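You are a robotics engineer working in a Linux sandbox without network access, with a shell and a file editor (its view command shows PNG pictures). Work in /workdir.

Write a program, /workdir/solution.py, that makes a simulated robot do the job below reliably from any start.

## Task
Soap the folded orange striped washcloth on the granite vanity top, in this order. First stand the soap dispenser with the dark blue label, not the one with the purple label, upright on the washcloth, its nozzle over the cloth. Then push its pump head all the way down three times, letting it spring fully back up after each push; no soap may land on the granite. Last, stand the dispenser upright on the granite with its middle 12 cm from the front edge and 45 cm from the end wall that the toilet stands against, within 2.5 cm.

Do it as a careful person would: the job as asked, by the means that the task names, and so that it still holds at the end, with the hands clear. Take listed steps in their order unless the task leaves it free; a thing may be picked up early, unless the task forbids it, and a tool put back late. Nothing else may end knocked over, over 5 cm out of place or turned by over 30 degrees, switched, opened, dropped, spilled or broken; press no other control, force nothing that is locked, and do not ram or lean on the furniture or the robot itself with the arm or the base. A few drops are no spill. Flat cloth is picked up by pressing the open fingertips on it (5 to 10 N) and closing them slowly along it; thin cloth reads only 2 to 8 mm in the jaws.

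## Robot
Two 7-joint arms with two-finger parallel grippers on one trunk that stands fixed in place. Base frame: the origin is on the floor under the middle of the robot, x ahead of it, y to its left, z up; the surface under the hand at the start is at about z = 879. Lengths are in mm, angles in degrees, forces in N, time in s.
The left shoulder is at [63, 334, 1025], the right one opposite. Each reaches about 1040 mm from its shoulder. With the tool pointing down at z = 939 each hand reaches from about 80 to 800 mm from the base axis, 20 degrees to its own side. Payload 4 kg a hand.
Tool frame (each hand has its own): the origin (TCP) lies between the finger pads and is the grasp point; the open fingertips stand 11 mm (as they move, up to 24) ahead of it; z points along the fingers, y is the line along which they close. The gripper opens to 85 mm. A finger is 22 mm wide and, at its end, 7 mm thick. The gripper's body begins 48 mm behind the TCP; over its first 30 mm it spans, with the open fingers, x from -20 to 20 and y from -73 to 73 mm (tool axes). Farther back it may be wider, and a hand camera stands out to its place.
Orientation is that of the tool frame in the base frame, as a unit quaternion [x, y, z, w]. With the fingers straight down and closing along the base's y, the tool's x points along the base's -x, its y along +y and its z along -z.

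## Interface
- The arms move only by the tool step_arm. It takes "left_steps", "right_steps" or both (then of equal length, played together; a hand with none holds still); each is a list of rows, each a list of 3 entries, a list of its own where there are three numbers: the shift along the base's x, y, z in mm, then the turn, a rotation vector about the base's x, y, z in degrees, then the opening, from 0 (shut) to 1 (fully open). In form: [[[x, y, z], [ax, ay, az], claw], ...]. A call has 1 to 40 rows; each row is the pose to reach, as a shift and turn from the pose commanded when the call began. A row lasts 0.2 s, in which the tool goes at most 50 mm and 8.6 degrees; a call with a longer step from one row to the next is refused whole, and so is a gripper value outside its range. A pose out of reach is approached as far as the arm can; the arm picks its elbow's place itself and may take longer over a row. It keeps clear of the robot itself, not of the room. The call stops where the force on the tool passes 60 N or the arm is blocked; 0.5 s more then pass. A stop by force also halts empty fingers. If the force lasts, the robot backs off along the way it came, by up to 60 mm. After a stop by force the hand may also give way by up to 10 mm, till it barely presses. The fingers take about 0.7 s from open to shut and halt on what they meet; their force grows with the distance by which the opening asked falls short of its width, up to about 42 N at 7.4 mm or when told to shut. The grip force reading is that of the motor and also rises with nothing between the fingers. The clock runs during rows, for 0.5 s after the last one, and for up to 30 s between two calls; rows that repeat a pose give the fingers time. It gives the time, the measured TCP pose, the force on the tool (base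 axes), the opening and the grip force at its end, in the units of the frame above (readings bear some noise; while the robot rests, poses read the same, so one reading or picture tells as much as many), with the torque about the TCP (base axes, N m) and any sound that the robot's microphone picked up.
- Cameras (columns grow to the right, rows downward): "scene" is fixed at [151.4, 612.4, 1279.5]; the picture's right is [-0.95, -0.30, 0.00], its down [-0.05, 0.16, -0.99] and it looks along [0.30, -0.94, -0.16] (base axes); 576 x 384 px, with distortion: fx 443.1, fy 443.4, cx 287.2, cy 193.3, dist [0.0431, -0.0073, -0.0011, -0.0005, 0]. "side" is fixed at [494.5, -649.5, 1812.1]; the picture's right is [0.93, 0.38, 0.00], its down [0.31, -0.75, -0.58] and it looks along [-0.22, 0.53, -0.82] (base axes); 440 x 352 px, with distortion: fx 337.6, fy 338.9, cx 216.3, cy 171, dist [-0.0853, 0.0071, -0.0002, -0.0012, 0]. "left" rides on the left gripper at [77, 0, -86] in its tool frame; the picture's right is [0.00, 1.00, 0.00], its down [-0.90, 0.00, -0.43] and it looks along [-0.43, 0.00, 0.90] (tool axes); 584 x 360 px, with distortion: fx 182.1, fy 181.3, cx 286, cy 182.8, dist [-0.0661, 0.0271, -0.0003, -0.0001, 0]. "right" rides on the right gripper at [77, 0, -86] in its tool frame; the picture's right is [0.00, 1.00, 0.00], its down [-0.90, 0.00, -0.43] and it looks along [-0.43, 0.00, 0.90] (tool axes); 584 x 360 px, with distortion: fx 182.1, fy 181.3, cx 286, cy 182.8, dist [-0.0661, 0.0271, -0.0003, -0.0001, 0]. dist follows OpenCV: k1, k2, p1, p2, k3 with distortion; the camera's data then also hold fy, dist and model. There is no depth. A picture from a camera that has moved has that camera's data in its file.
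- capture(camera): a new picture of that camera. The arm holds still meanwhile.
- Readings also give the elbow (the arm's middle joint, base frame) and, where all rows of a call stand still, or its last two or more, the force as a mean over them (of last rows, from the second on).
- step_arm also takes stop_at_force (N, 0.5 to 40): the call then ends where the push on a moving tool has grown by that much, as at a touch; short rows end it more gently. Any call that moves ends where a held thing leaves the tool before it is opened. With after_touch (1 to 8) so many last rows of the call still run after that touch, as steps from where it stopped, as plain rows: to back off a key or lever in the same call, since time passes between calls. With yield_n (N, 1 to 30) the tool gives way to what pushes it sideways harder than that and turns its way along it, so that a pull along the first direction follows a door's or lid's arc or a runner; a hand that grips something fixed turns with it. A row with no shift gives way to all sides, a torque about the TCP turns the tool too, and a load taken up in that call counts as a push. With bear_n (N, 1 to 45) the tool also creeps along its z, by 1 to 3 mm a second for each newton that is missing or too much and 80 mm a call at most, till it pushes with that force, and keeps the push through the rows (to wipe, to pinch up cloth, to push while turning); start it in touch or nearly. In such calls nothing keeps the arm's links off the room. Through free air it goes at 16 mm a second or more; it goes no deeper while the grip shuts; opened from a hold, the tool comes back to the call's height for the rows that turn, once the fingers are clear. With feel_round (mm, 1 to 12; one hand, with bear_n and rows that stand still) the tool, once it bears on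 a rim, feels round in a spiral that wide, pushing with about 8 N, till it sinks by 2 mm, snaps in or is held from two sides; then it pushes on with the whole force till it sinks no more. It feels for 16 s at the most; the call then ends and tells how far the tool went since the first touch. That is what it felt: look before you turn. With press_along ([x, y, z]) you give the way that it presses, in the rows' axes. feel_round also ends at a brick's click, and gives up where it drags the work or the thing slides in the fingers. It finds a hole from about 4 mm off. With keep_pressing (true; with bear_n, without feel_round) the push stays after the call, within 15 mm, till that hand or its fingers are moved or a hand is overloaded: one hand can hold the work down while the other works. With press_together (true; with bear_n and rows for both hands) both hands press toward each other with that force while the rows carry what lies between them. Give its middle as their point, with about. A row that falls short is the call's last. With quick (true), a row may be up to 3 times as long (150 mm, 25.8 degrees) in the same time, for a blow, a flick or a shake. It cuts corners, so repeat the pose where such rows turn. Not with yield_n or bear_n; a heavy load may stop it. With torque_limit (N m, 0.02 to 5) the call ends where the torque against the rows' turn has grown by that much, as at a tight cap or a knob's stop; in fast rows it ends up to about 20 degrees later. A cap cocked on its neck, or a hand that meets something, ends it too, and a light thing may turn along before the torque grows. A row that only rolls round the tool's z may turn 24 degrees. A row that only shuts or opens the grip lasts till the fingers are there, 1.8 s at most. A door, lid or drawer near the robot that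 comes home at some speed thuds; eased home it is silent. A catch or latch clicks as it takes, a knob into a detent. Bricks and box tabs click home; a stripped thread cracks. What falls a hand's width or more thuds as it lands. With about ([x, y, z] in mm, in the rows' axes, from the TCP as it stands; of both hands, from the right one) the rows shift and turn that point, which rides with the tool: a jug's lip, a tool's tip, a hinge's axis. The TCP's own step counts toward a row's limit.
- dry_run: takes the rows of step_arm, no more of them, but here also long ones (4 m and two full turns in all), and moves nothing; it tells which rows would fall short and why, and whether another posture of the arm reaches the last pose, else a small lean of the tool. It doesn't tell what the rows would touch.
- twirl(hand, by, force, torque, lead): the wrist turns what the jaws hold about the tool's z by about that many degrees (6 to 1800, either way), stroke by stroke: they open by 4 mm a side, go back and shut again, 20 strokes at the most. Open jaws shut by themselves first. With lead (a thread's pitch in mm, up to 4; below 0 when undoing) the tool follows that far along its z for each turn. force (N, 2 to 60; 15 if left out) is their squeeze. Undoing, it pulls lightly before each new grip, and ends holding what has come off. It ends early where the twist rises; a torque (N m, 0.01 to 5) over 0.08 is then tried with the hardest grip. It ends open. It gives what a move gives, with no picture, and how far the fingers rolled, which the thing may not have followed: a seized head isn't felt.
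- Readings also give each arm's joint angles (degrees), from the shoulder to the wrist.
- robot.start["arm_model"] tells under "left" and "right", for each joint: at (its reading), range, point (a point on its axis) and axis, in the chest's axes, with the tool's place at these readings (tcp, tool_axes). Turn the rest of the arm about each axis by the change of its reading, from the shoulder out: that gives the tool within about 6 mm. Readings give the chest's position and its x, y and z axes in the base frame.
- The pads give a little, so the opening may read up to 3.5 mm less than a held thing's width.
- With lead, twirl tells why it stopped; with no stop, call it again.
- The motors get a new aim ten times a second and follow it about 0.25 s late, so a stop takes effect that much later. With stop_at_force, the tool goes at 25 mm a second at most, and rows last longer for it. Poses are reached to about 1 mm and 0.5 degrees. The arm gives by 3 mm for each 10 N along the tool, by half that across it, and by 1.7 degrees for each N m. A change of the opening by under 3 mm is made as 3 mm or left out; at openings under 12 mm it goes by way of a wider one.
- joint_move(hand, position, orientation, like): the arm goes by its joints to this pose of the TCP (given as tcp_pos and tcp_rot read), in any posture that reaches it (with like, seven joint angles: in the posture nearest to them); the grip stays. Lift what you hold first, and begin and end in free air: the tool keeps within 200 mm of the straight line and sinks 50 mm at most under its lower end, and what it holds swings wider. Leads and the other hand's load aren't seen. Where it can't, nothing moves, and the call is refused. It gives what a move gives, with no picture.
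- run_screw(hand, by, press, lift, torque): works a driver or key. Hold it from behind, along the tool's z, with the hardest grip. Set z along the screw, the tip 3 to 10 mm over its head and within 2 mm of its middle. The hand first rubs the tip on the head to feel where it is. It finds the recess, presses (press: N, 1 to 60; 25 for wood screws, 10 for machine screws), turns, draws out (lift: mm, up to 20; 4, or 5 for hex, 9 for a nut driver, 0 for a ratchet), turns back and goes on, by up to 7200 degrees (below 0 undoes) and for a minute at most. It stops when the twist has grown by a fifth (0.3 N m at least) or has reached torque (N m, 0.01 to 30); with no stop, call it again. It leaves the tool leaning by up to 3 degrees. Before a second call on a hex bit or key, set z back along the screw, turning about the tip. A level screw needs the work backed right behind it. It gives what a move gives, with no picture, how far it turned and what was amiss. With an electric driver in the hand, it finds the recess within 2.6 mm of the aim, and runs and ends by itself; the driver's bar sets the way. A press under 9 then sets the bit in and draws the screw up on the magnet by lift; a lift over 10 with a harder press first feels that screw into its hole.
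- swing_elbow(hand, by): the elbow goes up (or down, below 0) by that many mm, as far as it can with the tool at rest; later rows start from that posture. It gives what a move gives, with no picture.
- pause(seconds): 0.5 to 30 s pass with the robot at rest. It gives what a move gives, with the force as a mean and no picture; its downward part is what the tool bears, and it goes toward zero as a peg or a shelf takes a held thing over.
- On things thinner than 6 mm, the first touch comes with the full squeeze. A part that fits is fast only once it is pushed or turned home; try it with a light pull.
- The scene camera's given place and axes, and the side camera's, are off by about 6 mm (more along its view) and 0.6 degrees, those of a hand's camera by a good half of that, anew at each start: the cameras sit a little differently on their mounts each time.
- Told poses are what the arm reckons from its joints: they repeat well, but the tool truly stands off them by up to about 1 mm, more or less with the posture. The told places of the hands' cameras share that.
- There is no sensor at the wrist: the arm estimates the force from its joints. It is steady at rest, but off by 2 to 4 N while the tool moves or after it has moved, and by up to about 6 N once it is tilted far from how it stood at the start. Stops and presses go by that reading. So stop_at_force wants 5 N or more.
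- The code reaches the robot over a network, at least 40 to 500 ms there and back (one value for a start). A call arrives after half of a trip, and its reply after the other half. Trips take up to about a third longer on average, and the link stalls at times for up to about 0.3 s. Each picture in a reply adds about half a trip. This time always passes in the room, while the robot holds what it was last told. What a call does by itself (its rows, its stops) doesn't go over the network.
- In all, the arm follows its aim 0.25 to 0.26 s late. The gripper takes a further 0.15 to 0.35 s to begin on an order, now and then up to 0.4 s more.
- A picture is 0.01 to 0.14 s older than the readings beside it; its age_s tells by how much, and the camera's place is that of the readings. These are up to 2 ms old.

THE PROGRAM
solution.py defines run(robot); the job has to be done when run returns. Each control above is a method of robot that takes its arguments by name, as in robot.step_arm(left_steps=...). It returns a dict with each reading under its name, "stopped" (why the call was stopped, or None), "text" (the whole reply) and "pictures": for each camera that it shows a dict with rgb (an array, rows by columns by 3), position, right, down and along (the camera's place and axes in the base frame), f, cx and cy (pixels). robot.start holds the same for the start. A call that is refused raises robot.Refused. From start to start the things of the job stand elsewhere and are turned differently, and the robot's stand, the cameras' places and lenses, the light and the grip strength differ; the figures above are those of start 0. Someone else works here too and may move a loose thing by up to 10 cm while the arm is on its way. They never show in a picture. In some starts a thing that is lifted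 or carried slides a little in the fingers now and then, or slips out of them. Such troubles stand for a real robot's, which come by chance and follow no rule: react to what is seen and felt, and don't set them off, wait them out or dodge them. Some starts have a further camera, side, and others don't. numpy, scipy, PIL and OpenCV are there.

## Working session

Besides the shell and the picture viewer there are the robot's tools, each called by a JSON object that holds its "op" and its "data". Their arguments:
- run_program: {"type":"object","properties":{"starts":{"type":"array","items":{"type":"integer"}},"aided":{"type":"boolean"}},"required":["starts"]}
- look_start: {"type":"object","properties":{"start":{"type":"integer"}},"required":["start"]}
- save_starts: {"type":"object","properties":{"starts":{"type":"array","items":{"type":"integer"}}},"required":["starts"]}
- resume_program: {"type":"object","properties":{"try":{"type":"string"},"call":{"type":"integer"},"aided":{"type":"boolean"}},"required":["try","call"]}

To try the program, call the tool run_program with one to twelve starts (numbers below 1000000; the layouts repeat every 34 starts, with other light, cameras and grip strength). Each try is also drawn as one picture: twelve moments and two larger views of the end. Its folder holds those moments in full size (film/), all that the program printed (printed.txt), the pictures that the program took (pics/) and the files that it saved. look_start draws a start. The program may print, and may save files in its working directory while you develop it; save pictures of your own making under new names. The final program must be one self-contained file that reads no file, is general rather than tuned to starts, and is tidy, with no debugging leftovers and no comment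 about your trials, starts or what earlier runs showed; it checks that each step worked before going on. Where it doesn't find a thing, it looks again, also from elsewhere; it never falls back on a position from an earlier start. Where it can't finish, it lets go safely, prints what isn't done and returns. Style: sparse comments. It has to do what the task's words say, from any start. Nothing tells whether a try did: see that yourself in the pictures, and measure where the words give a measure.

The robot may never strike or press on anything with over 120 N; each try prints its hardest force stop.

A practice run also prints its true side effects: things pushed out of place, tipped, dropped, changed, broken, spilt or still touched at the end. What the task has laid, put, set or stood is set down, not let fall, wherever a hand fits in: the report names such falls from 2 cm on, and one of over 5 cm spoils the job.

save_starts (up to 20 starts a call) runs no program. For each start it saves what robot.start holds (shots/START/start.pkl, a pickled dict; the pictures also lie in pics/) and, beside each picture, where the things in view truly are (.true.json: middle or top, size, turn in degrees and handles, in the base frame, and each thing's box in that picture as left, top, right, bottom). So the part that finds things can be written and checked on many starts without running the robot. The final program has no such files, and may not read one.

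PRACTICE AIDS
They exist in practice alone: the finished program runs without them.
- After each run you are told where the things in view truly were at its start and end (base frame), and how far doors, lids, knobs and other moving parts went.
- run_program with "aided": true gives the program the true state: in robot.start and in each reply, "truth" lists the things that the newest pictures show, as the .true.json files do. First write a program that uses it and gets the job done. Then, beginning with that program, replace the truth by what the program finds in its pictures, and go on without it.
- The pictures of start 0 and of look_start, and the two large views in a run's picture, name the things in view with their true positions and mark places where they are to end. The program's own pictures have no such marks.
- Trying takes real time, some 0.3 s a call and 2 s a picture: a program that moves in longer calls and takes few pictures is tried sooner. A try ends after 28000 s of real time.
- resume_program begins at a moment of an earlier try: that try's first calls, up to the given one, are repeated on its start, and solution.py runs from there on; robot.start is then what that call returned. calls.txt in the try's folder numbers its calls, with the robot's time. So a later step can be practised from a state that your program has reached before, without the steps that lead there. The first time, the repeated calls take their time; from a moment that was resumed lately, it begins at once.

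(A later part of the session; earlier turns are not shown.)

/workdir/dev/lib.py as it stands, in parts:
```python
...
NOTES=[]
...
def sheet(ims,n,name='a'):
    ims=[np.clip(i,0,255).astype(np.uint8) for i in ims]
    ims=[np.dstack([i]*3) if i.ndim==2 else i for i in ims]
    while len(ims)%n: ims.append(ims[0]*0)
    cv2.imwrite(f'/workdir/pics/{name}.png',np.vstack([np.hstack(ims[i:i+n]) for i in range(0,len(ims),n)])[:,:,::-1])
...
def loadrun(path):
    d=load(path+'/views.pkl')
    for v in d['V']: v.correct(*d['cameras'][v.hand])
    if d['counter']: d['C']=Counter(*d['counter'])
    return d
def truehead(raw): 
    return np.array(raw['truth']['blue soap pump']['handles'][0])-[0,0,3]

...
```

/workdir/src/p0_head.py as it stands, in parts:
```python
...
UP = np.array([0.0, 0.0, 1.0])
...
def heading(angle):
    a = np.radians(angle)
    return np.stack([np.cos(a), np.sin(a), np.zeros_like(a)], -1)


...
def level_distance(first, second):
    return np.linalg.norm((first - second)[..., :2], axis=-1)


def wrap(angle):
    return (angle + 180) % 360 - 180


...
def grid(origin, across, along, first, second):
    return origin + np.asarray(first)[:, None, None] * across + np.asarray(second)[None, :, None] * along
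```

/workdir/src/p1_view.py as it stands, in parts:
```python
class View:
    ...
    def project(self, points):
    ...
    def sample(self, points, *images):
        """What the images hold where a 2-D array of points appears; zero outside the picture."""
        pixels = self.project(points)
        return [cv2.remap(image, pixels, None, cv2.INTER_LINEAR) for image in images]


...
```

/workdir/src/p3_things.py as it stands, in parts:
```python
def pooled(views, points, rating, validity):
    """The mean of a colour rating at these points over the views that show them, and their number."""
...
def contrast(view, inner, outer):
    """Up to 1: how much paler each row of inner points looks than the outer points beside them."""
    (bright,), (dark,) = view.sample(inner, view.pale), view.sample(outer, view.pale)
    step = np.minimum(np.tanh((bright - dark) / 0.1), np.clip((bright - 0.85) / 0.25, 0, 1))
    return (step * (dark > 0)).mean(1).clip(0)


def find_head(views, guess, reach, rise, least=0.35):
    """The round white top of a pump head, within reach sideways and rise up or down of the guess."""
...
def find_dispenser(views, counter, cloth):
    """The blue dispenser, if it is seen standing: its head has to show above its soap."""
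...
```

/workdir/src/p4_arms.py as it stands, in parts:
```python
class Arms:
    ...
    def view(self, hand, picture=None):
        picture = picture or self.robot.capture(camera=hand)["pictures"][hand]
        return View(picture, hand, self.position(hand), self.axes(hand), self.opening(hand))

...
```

```bash
cd /workdir && sed -n '/> pick/,/> set_down/p' runs/015_start72/log.txt | cut -c1-150 | grep -v capture | head -24; for s in 70 71 75; do echo == $s; grep -B4 ERR runs/015_start$s/log.txt | grep -v 'capture\|^--\|step_arm\|^>' | tr '\n' '|' | sed 's/cloth \([-0-9.]* [-0-9.]*\)|/cloth \1\n/g; s/   //g' | cut -c1-200; done
cat > dev/t12.py <<'E'
exec(open('/workdir/dev/lib.py').read())
d=loadrun('runs/015_start72'); C=d['C']
ims=[]
idx=[i for i,v in enumerate(d['views']) if 40<v['t']<58][:4]
for i in idx:
    v=d['V'][i]; im=v.rgb.copy()
    o=d['obstacles']; o=o[(level_distance(o,np.array([682,176,0]))<150)&(o[:,2]<1000)]
    if i%2==idx[0]%2 and i==idx[0] or i==idx[-1]:
      for p in v.project(o): cv2.circle(im,(int(p[0]),int(p[1])),0,(255,0,0),-1)
    p=v.project(np.array([682,215,940.])); c=cv2.getRectSubPix(im,(150,150),(float(p[0]),float(p[1]))); ims.append(cv2.resize(c,(330,330),interpolation=cv2.INTER_CUBIC))
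sheet(ims,4)
print(d['truth']['cold faucet handle'])
E
python3 dev/t12.py
```

```text
> pick ['right', 59.0, 40] 
27 step_arm right t=46.1 p=[651.0, 120.0, 1157.9] F=[0.8, 1.1, 0.7] o=50.0/0.1 q=[29, 37, -1, 48, -21, 61, 34] 
28 step_arm right t=47.3 p=[651.8, 118.5, 1108.1] F=[0.0, -0.1, 1.4] o=50.4/0.0 q=[29, 36, -2, 57, -22, 53, 37] 
> locate [[684.0, 174.0, 879.0]] 
   cloth 1.03
   soap 0.35
   head 1.39 686.45 173.96 1075.56
   nozzle 128.00 1.73 0.13
   ERR head 3.45 -1.04 -1.44 nozzle 3.00 cloth 3.28 -0.55
31 step_arm right t=49.7 p=[669.8, 146.1, 1074.0] F=[0.7, 0.3, 1.5] o=50.4/0.0 q=[30, 42, -2, 53, -21, 51, 37] 
> still_there [] 
   head 0.68 685.52 173.61 1075.56
   ERR head 2.52 -1.39 -1.44 nozzle 3.00 cloth 3.28 -0.55
34 step_arm right t=52.3 p=[682.4, 168.8, 1038.7] F=[0.2, -0.7, 1.0] o=50.0/0.1 q=[31, 46, -2, 51, -21, 48, 36] 
35 step_arm right t=54.4 p=[682.2, 168.8, 1039.4] F=[-0.5, -0.4, 1.5] o=26.5/43.9 q=[31, 46, -2, 51, -21, 48, 36] 
   rel 5.73 2.49 -78.40 155.86 1.00
> carry ['right', [686.0, 174.0, 878.0], 59.0, 40] 
36 step_arm right t=56.7 p=[683.2, 169.0, 1083.4] F=[1.4, -0.9, 0.9] o=26.5/43.4 q=[32, 46, -1, 44, -20, 55, 33] 
> carry ['right', [612.0, 170.0, 886.0], 60.0, 40] 
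37 step_arm right t=59.3 p=[609.6, 165.7, 1083.4] F=[-0.1, -0.5, -0.7] o=26.5/43.9 q=[34, 35, -3, 64, -20, 45, 34] 
!! moved cold faucet handle [-4.0, 1.0, 0.0] yaw None>None tilt None
> carry ['right', [338.0, -74.0, 895.0], 63.0, 40] 
38 step_arm right t=65.6 p=[336.1, -78.0, 1083.8] F=[0.9, 0.6, 0.3] o=26.5/44.1 q=[16, -12, -4, 124, -40, 45, 66] 
   cloth 1.03
== 70
cloth 0.88|soap 0.31|head 1.10 632.70 209.42 1078.96|nozzle 128.00 1.06 0.21|ERR head -0.30 -0.58 1.96 nozzle 2.00 cloth 6.99 21.69
cloth 1.03|soap 0.26|head 1.14 634.91 210.08 1076.64|nozzle 130.00 1.61 0.39|ERR head 1.91 0.08 -0.36 nozzle 4.00 cloth 6.99 21.69
head 1.34 635.06 209.28 1076.64|ERR head 2.06 -0.72 -0.36 nozzle 4.00 cloth 6.99 21.69
cloth 1.05|soap 0.24|head 0.76 338.74 -50.67 1093.98|nozzle 118.00 0.68 0.61|ERR head 1.74 -0.67 -1.02 nozzle -2.00 cloth 6.99 21.69
head 0.42 335.83 -54.34 1093.98|ERR head -1.17 -4.34 -1.02 nozzle -2.00 cloth 6.99 21.69
head 0.43 335.58 -53.09 1093.98|ERR head -1.42 -4.09 -1.02 nozzle -2.00 cloth 6.99 21.69
head 0.34 335.83 -54.59 1093.98|ERR head -1.17 -4.59 -1.02 nozzle -2.00 cloth 6.99 21.69
cloth 0.99|soap 0.28|head 0.44 333.67 -55.28 1088.87|nozzle 116.00 0.75 0.09|ERR head -3.33 -5.28 -6.13 nozzle -4.00 cloth 6.99 21.69
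cloth 1.07|soap 0.24|head 0.87 337.10 -50.76 1097.08|nozzle 120.00 0.73 0.31|ERR head 0.10 -0.76 2.08 nozzle 0.00 cloth 6.99 21.69
head 0.81 337.10 -52.21 1097.08|ERR head 0.10 -2.21 2.08 nozzle 0.00 cloth 6.99 21.69
cloth 0.99|soap 0.35|head 0.54 356.26 -301.73 1078.81|nozzle 120.00 0.62 0.17|ERR head 1.26 -1.73 1.81 nozzle 0.00 cloth 6.99 21.69
== 71
cloth 1.01|soap 0.35|head 1.47 770.94 250.71 1079.59|nozzle 170.00 1.34 0.36|ERR head 0.94 -0.29 2.59 nozzle 0.00 cloth 1.75 1.81
cloth 0.94|soap 0.31|head 1.27 771.29 250.69 1079.30|nozzle 174.00 1.28 0.15|ERR head 1.29 -0.31 2.30 nozzle 4.00 cloth 4.83 33.16
head 1.49 770.85 250.75 1079.30|ERR head 0.85 -0.25 2.30 nozzle 4.00 cloth 4.83 33.16
cloth 1.01|soap 0.32|head 1.40 784.30 46.15 1097.45|nozzle 160.00 1.44 0.08|ERR head 1.30 0.15 2.45 nozzle 2.00 cloth -1.12 5.21
head 0.93 784.55 47.40 1097.45|ERR head 1.55 1.40 2.45 nozzle 2.00 cloth -1.12 5.21
head 0.83 783.88 46.43 1097.45|ERR head 1.88 1.43 2.45 nozzle 2.00 cloth -1.12 5.21
head 0.86 783.45 47.99 1097.45|ERR head 2.45 1.99 2.45 nozzle 2.00 cloth -1.12 5.21
cloth 1.07|soap 0.38|head 0.92 783.97 49.98 1095.15|nozzle 298.00 0.33 0.29|ERR head 3.97 2.98 0.15 nozzle 140.00 cloth -1.12 5.21
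cloth 1.07|soap 0.40|head 1.43 780.64 46.71 1096.71|nozzle 156.00 1.06 0.21|ERR head 0.64 -0.29 1.71 nozzle -2.00 cloth -1.12 5.21
cloth 1.07|soap 0.39|head 1.48 780.16 46.91 1097.22|nozzle 158.00 1.20 0.28|ERR head 0.16 -0.09 2.22 nozzle 0.00 cloth -1.12 5.21
cloth 1.04|soap 0.39|head 1.61 780.67 46.56 1097.99|nozzle 158.00 1.31 0.22|ERR head 0.67 -0.44 2.99 nozzle 0.00 cloth -1.12 5.21
head 1.59 780.21 46.91 1097.99|ERR head 0.21 -0.09 2.99 nozzle 0.00 cloth -1.12 5.21
cloth 1.04|soap 0.30|head 1.48 962.77 -105.43 1079.22|nozzle 146.00 1.54 0.31|ERR head -0.23 -0.43 2.22 nozzle 2.00 cloth -1.12 5.21
== 75
cloth 1.00|soap 0.39|head 1.79 651.70 114.09 1078.38|nozzle 128.00 1.73 0.11|ERR head -0.30 -0.91 1.38 nozzle 3.00 cloth 3.94 -1.06
cloth 1.02|soap 0.38|head 1.69 654.26 114.11 1075.05|nozzle 126.00 1.83 0.11|ERR head 2.26 -0.89 -1.95 nozzle 1.00 cloth 3.52 -1.09
head 0.13 653.01 114.24 1075.05|ERR head 1.01 -0.76 -1.95 nozzle 1.00 cloth 3.52 -1.09
cloth 1.02|soap 0.24|head 1.75 333.84 -133.26 1096.23|nozzle 128.00 1.78 0.36|ERR head 0.84 -2.26 1.23 nozzle 0.00 cloth 3.52 -1.09
head 1.08 333.09 -133.76 1096.23|ERR head 0.09 -2.76 1.23 nozzle 0.00 cloth 3.52 -1.09
head 1.10 332.59 -133.51 1096.23|ERR head -0.41 -2.51 1.23 nozzle 0.00 cloth 3.52 -1.09
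head 1.17 332.34 -134.26 1096.23|ERR head -0.66 -2.26 1.23 nozzle 0.00 cloth 3.52 -1.09
cloth 1.03|soap 0.34|head 1.19 333.00 -134.11 1097.01|nozzle 268.00 0.24 0.16|ERR head -0.00 -2.11 2.01 nozzle 140.00 cloth 3.52 -1.09
cloth 0.97|soap 0.42|head 0.93 333.80 -133.88 1089.22|nozzle 128.00 0.97 0.22|ERR head 0.80 -1.88 -5.78 nozzle 0.00 cloth 3.52 -1.09
cloth 0.98|soap 0.42|head 0.94 333.39 -133.48 1090.79|nozzle 128.00 0.96 0.20|ERR head 0.39 -1.48 -4.21 nozzle 0.00 cloth 3.52 -1.09
cloth 1.04|soap 0.27|head 1.73 334.63 -132.51 1094.73|nozzle 130.00 1.73 0.35|ERR head 1.63 -0.51 -0.27 nozzle 2.00 cloth 3.52 -1.09
head 1.80 334.54 -133.14 1094.73|ERR head 1.54 -1.14 -0.27 nozzle 2.00 cloth 3.52 -1.09
cloth 1.01|soap 0.42|head 1.66 355.94 -348.40 1075.35|nozzle 116.00 1.67 0.28|ERR head 1.94 -1.40 -1.65 nozzle 1.00 cloth 3.52 -1.09
{'name': 'cold faucet handle', 'centre': [673.0, 263.0, 944.0], 'handles': [[655.0, 231.0, 974.0]], 'moves': 'turns', 'axis': [0.0, 0.0, -1.0], 'pivot': [678.0, 274.0, 919.0], 'now': 24.7, 'shut_open': [0.0, 75.0]}
```

View /workdir/pics/a.png

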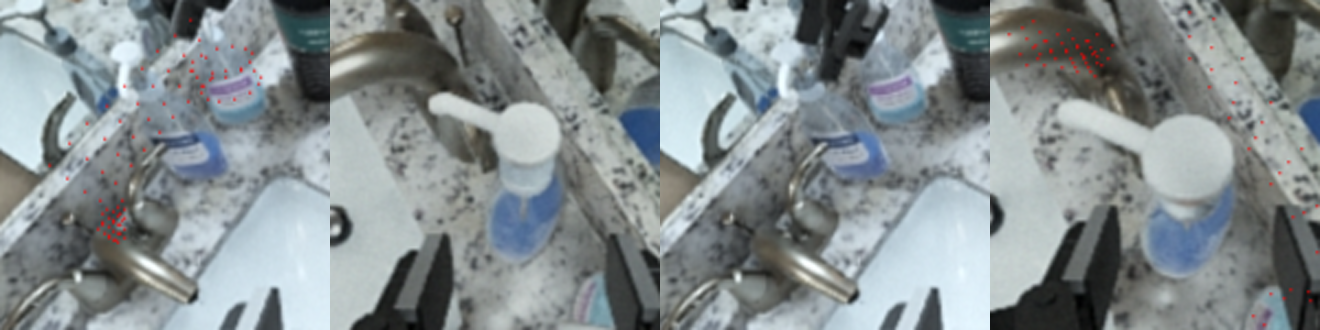

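```bash
cd /workdir && cat > dev/t12.py <<'E'
exec(open('/workdir/dev/lib.py').read())
ims=[]
for r,c in (('015_start72',[660,220]),('015_start74',[660,170]),('015_start71',[790,480])):
    d=loadrun('runs/'+r); C=d['C']
    t0=[float(l.split('t=')[1].split()[0]) for l in open(f'runs/{r}/log.txt') if 'o=26' in l or 'o=27' in l][0]
    V=[v for v,raw in zip(d['V'],d['views']) if raw['t']<t0]
    for v in V: v.dim=np.clip((0.85-v.pale)/0.2,0,1)
    print(len(V))
    for h in (55,70,85,95,105):
        P=grid(np.array([*c,879+h]),-C.inward,-C.leftward,np.arange(-110,110,1.),np.arange(-110,110,1.))
        m,n=pooled(V,P,'dim','open')
        ims.append(np.dstack([m*255,m*255,m*255*(m<0.75)]))
sheet(ims,5)
E
python3 dev/t12.py
```

```text
15
15
15
```

View /workdir/pics/a.png

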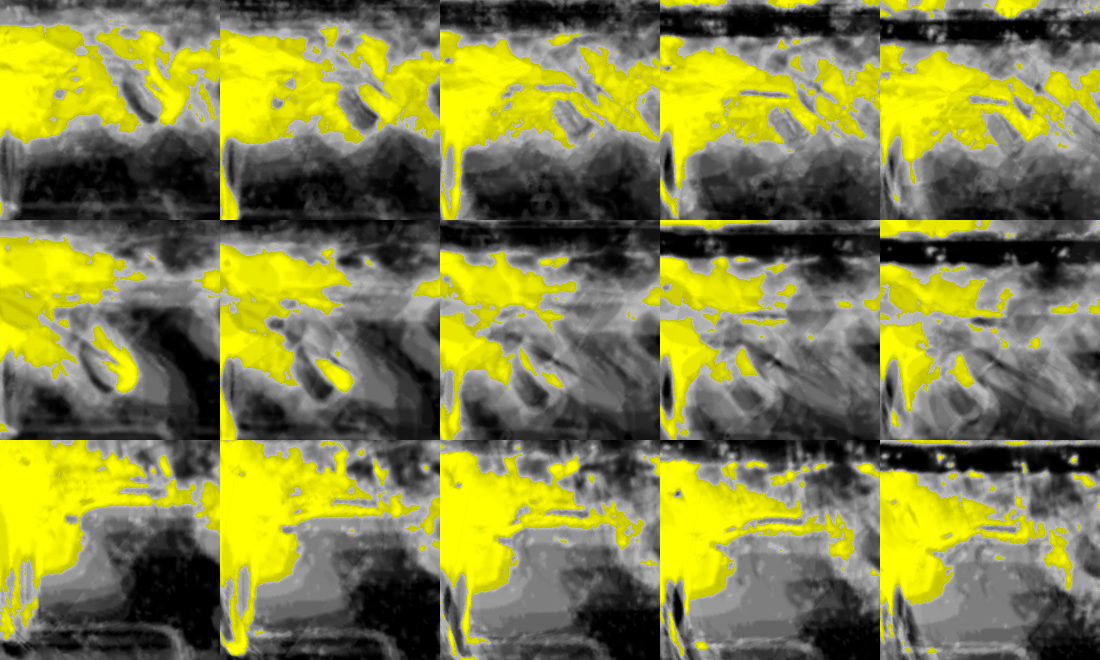

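```bash
cd /workdir && cat > dev/t11.py <<'E'
exec(open('/workdir/dev/lib.py').read())
ims=[]
for r,k in [('015_start70',0),('015_start71',1)]:
    d=loadrun('runs/'+r); C=d['C']
    log=open(f'runs/{r}/log.txt').read().split('\n')
    j=[i for i,l in enumerate(log) if l.startswith('> locate')][k]
    t=float([l for l in log[:j] if ' t=' in l][-1].split('t=')[1].split()[0])
    idx=[i for i,v in enumerate(d['views']) if v['t']==t][-2:]
    c=np.array(d['truth']['orange washcloth']['centre'],float); c[2]=897
    P=grid(c,-C.inward,-C.leftward,np.arange(-200,200,1.5),np.arange(-200,200,1.5))
    for i in idx:
        v=d['V'][i]; rgb,o,l=v.sample(P,v.rgb,v.orange,v.lit)
        ims+=[rgb,np.dstack([o*255,o*255,(1-l)*255])]
    print([l for l in log[:j] if 'cloth' in l])
sheet(ims,4)
E
python3 dev/t11.py
```

```text
['   cloth 0.97']
['   cloth 1.01', '   cloth 1.01', '   ERR head 0.94 -0.29 2.59 nozzle 0.00 cloth 1.75 1.81']
```

View /workdir/pics/a.png

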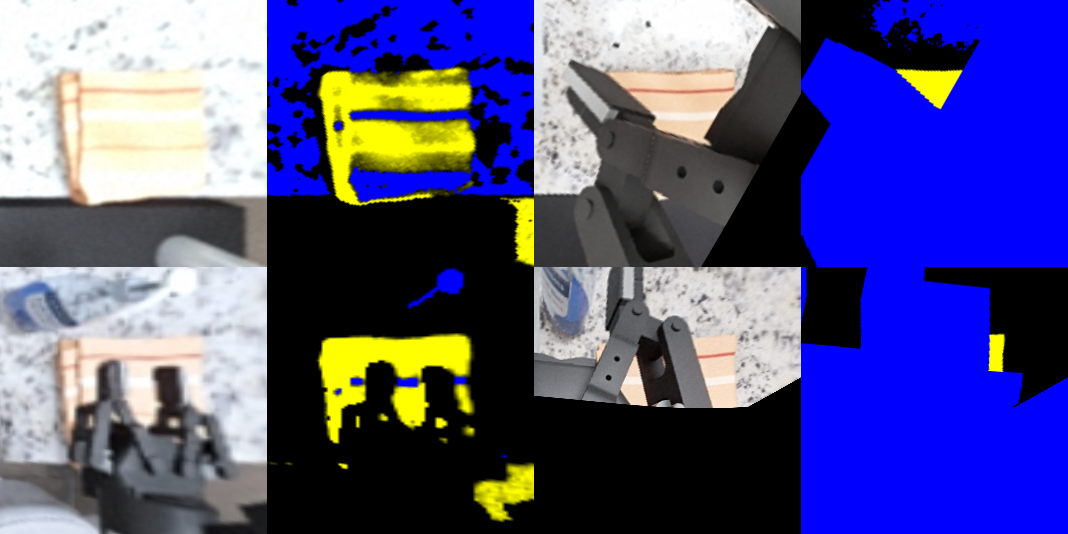

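```bash
cd /workdir && cat > dev/t13.py <<'E'
exec(open('/workdir/dev/lib.py').read())
cases=[]
for r in sorted(glob.glob('runs/015_*')):
    d=loadrun(r); log=open(r+'/log.txt').read().split('\n'); n=2
    for i,l in enumerate(log):
        if 'capture' in l: n+=1
        if l.startswith('> still_there'):
            V=d['V'][n:n+2]; cases.append((r[-7:],V,truehead(d['views'][n])))
rim=heading(np.arange(0,360,15.))
def old(v,p): return contrast(v,p+rim*11.5,p+rim*16.5)**3
def mk(gate,k,pol,sm):
    def f(v,p):
        (a,),(b,),(c,)=(v.sample(p+rim*r,v.pale) for r in (11.5,16.5,7.5))
        e=np.tanh((a-b)/k); e=np.maximum(e,-pol*e)
        s=np.minimum(e,np.clip((a-gate)/0.25,0,1))-sm*np.tanh(abs(a-c)/0.15)**2
        return (s*(b>0)).mean(1).clip(0)**3
    return f
g=np.arange(-90,91,2.); off=np.reshape(np.meshgrid(g,g,[0]),(3,-1)).T; far=np.linalg.norm(off,axis=1)
for name,f in [('old',old),('g.6',mk(.6,.1,-1,0)),('g.6 sm',mk(.6,.1,-1,.7)),('g.6 k.06 sm',mk(.6,.06,-1,.7)),('pol0 sm',mk(.6,.07,0,1)),('pol.5 sm',mk(.6,.07,.5,1)),('pol1 sm',mk(.6,.07,1,1))]:
    T=[];F=[];E=[]
    for r,V,h in cases:
        s=sum(v.trust**2*f(v,(h+off)[:,None]) for v in V)
        T.append(s[far<10].max()); E.append(far[far<10][s[far<10].argmax()]); F.append(s[far>12].max())
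    T,F=np.array(T),np.array(F)
    print(name,'true',np.sort(T)[:4],'false',np.sort(F)[-4:],np.median(F).round(2),'ratio',np.sort(T/F)[:4],'err',np.sort(E)[-4:],np.mean(E).round(1))
E
python3 dev/t13.py
```

```text
old true [0.06 0.28 0.35 0.35] false [0.44 0.48 0.52 0.67] 0.28 ratio [0.21 1.44 1.54 1.8 ] err [5.66 5.66 6.   6.  ] 3.4
g.6 true [0.36 0.4  0.45 0.57] false [0.52 0.52 0.65 0.72] 0.36 ratio [1.51 1.76 1.76 1.86] err [5.66 6.   6.   6.  ] 3.6
g.6 sm true [0.29 0.31 0.33 0.34] false [0.36 0.37 0.44 0.44] 0.22 ratio [0.98 2.03 2.03 2.18] err [4.47 4.47 5.66 6.32] 3.1
g.6 k.06 sm true [0.38 0.44 0.44 0.47] false [0.57 0.58 0.6  0.64] 0.38 ratio [0.67 1.29 1.46 1.49] err [6.   6.   6.32 8.  ] 3.5
pol0 sm true [0.33 0.38 0.4  0.41] false [0.5  0.54 0.55 0.56] 0.33 ratio [0.8  1.39 1.49 1.5 ] err [4.47 4.47 6.   6.  ] 3.1
pol.5 sm true [0.33 0.41 0.41 0.41] false [0.56 0.58 0.6  0.63] 0.36 ratio [0.9  1.17 1.24 1.26] err [4.47 4.47 4.47 6.  ] 3.1
pol1 sm true [0.33 0.41 0.41 0.44] false [0.64 0.65 0.69 0.72] 0.46 ratio [0.76 0.83 0.84 1.05] err [4.47 4.47 4.47 6.  ] 3.0
```

```bash
cd /workdir && cat > dev/t14.py <<'E'
exec(open('/workdir/dev/lib.py').read())
cases=[];lil=[]
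for r in sorted(glob.glob('runs/015_*')):
    d=loadrun(r); log=open(r+'/log.txt').read().split('\n'); n=2; first=True
    for i,l in enumerate(log):
        if 'capture' in l: n+=1
        if l.startswith('> locate'):
            raw=d['views'][n]
            cases.append((r[-7:],d['V'][n:n+2],truehead(raw),d['C'],np.array(raw['truth']['orange washcloth']['centre']),raw['truth']['blue soap bottle']['yaw']-90))
            if first: lil.append((d['V'][:n+2],truehead(raw),np.array(d['truth']['lilac soap pump']['handles'][0])-[0,0,3]))
            first=False
def mk(gate,sm=0):
    def contrast(view, inner, outer):
        (bright,), (dark,) = view.sample(inner, view.pale), view.sample(outer, view.pale)
        step = np.minimum(np.tanh((bright - dark) / 0.1), np.clip((bright - gate) / 0.25, 0, 1))
        return (step * (dark > 0)).mean(1).clip(0)
    return contrast
for gate in (.85,.7,.6):
    contrast=mk(gate); E=[]
    for r,V,h,C,c,nz in cases:
        x=find_dispenser(V,C,c); E.append([level_distance(x.head,h),abs(x.head[2]-h[2]),abs(wrap(x.nozzle-nz)),NOTES[-2][1]] if x else [99,99,99,0])
    E=np.array(E); print(gate,len(E),'mean',E.mean(0),'\n',np.sort(E[:,:3],0)[-4:].T.round(1).tolist(),np.sort(E[:,3])[:4])
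    print('lilac',[round(float(level_distance(x,l)),1) if (x:=find_head(V,h-28*UP,200,0)) is not None else None for V,h,l in lil])
E
python3 dev/t14.py
```

```text
0.85 54 mean [1.76 1.78 6.81 1.25] 
 [[3.6, 3.8, 5.0, 6.2], [3.0, 4.2, 5.8, 6.1], [4.0, 15.0, 140.0, 140.0]] [0.44 0.54 0.56 0.71]
lilac [253.8, 212.3, 1.7, 2.3, 2.1, 0.2, 1.8, 0.6]
0.7 54 mean [1.81 1.86 3.59 1.27] 
 [[3.6, 3.8, 6.3, 6.7], [3.3, 4.2, 5.8, 6.2], [4.0, 4.0, 5.0, 118.0]] [0.44 0.54 0.74 0.76]
lilac [253.8, 212.4, 114.7, 2.7, 2.0, 0.6, 2.0, 0.5]
0.6 54 mean [1.76 1.9  2.11 1.27] 
 [[3.5, 3.5, 3.8, 6.3], [4.0, 4.2, 5.8, 6.2], [4.0, 4.0, 5.0, 38.0]] [0.44 0.54 0.74 0.76]
lilac [253.8, 212.5, 114.8, 3.1, 2.0, 0.8, 2.0, 0.4]
```

```bash
cd /workdir && cat >> dev/t14.py <<'E'
for V,h,l in lil:
    x=find_head(V,h-28*UP,200,0); s=NOTES[-1][1]; y=find_head(V,l,10,0); print(x-h,round(s,2),round(NOTES[-1][1],2),len(V))
E
sed -i 's/for gate in (.85,.7,.6)/for gate in (.6,)/' dev/t14.py; python3 dev/t14.py | tail -8
```

```text
[  7.76 -32.88 -28.  ] 1.57 5.05 10
[ 23.76  29.12 -28.  ] 1.15 5.56 10
[ 171.75 -136.5   -28.  ] 3.59 3.26 11
[163.62 149.62 -28.  ] 4.21 4.21 11
[   8.07 -102.67  -28.  ] 5.79 5.78 11
[  56.5  -142.44  -28.  ] 4.99 4.99 10
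[  58.66 -146.05  -28.  ] 6.64 6.65 11
[ 37.65 -91.28 -28.  ] 6.81 6.82 10
```

```bash
cd /workdir && cat > solution.py <<'E'
import numpy as np
def run(robot):
    def show(r,tag):
        p=[t for t in r['truth'] if t['name']=='blue soap pump']
        print(tag,r['time_s'],r['left_tcp_pos'],r['left_force'],(r['stopped'] or '')[:75],p and (p[0]['now'],p[0]['centre']))
    z=[0,0,0]
    r=robot.step_arm(left_steps=[[[0,0,-4*k],z,0] for k in range(1,27)],stop_at_force=40); show(r,'stop40')
    r=robot.step_arm(left_steps=[[[0,0,10*k],z,0] for k in range(1,6)]); show(r,'up')
    d=1134-r['left_tcp_pos'][2]
    r=robot.step_arm(left_steps=[[[0,0,d*k/3],z,0] for k in range(1,4)]); show(r,'back')
    r=robot.step_arm(left_steps=[[[0,0,-s],z,0] for s in (8,16,24,34,46,58,70,80,88,88,70,50,30,10,0)]); show(r,'dip')
E
```

```text
(no output)
```

{"op": "resume_program", "data": {"try": "runs/013_start71", "call": 57, "aided": true}}

```text
start 71: the program ran to its end; ended at 89 s after 4 calls; force stops 0; side effects: soap blue pump was pressed out of turn; picture: runs/016_start71/film.png
truly, at the start (base frame, mm): blue soap bottle middle [770.0, 251.0, 961.0], turned -100.0 degrees; orange washcloth middle [783.0, 44.0, 890.0], its own corners [[775.0, 179.0, 882.0], [762.0, 171.0, 887.0], [759.0, 173.0, 893.0], [787.0, 169.0, 897.0]], 27% lying open; blue soap pump middle [762.0, 252.0, 1072.0], slid to -0.0 (shut 0.0, open 13.0); vanity top top [1004.0, -99.0, 879.0], turned -135.0 degrees
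truly, at the end (base frame, mm): blue soap bottle middle [767.0, 62.0, 979.0], turned -112.0 degrees; orange washcloth middle [783.0, 44.0, 890.0], its own corners [[775.0, 179.0, 882.0], [761.0, 171.0, 887.0], [759.0, 172.0, 893.0], [787.0, 169.0, 897.0]], 27% lying open; blue soap pump middle [759.0, 64.0, 1090.0], slid to -0.0 (shut 0.0, open 13.0); vanity top top [1004.0, -99.0, 879.0], turned -135.0 degrees; tall plastic cup middle [948.0, 275.0, 963.0], turned -80.0 degrees; lilac soap pump middle [923.0, 398.0, 1044.0], slid to -0.0 (shut 0.0, open 13.0); lilac soap bottle middle [931.0, 399.0, 947.0], turned -85.0 degrees
truly, parts that move: blue soap pump slides from 0 (shut) to 13 (open) mm: -0 at the start, -0 to 6.6 on the way, -0 at the end; lilac soap pump slides from 0 (shut) to 13 (open) mm: -0 at the start, -0 to -0 on the way, -0 at the end
stop40 82.9 [767.6, 61.1, 1111.2] [0.8, 0.3, 10.5] stopped in row 22 (left hand): the force on the tool changed by as much as  (6.6, [765.0, 62.0, 1079.0])
up 84.5 [767.8, 62.4, 1150.7] [1.1, 0.4, 0.1]  (-0.0, [761.0, 64.0, 1091.0])
back 85.8 [767.8, 61.9, 1134.4] [1.9, 0.1, 0.5]  (-0.0, [761.0, 64.0, 1090.0])
dip 89.4 [767.7, 62.8, 1133.6] [1.4, 0.4, 0.8]  (-0.0, [759.0, 64.0, 1090.0])
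```

```bash
cd /workdir && sed -i 's/np.clip((bright - 0.85) \/ 0.25, 0, 1)/np.clip((bright - 0.6) \/ 0.25, 0, 1)/' src/p3_things.py && cat > dev/t15.py <<'E'
exec(open('/workdir/dev/lib.py').read())
for r in sorted(glob.glob('runs/015_*')):
    d=loadrun(r); log=open(r+'/log.txt').read().split('\n'); n=2; out=[]; last=None
    for i,l in enumerate(log):
        if 'capture' in l: n+=1
        if l.startswith(('> still_there','> locate')) and d['views'][n-1+1]['opening']+d['views'][n+1]['opening']<60:
            V=d['V'][n:n+2]; h=truehead(d['views'][n]); x=find_head(V,h,12,16,0.1); out.append(round(float(x[2]-h[2]),1))
    print(r,out,[l.split('PUMP')[1] for l in log if 'PUMP' in l][:7])
E
python3 dev/t15.py
```

```text
runs/015_start68 [1.8, 1.5, 1.8, 1.8] [' 3.7', ' 7.3', ' 10.9', ' 13.0', ' 13.0', ' -0.0', ' 4.0']
runs/015_start69 [-15.1, -10.6, 2.6, 3.5] [' 3.1', ' 6.4', ' 9.4', ' 12.7', ' 13.0', ' 13.0', ' -0.0']
runs/015_start70 [-3.2, -11.0, -2.0, -13.8] [' 5.6', ' 9.2', ' 12.7', ' 13.0', ' 13.0', ' -0.0', ' 5.6']
runs/015_start71 [-0.7, 3.4, -0.3, 1.0, 2.2, 2.5, 3.4, 3.1, 2.3] [' 3.0', ' 5.4', ' 8.1', ' 10.7', ' 13.0', ' 13.0', ' 13.0']
runs/015_start72 [-0.7, -0.4, -0.6, 0.1] [' 3.1', ' 6.1', ' 9.4', ' 12.7', ' 13.0', ' 13.0', ' -0.0']
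runs/015_start73 [0.6, 1.8, 1.2, 1.4] [' 3.2', ' 6.6', ' 10.0', ' 13.0', ' 13.0', ' -0.0', ' 3.4']
runs/015_start74 [2.6, 2.9, 2.7, 2.1] [' 4.3', ' 7.9', ' 11.7', ' 13.0', ' 13.0', ' -0.0', ' 4.3']
runs/015_start75 [1.0, 1.2, 1.6, 2.0, -12.9, -10.9] [' 3.5', ' 7.0', ' 10.2', ' 13.0', ' 13.0', ' -0.0', ' 4.1']
```

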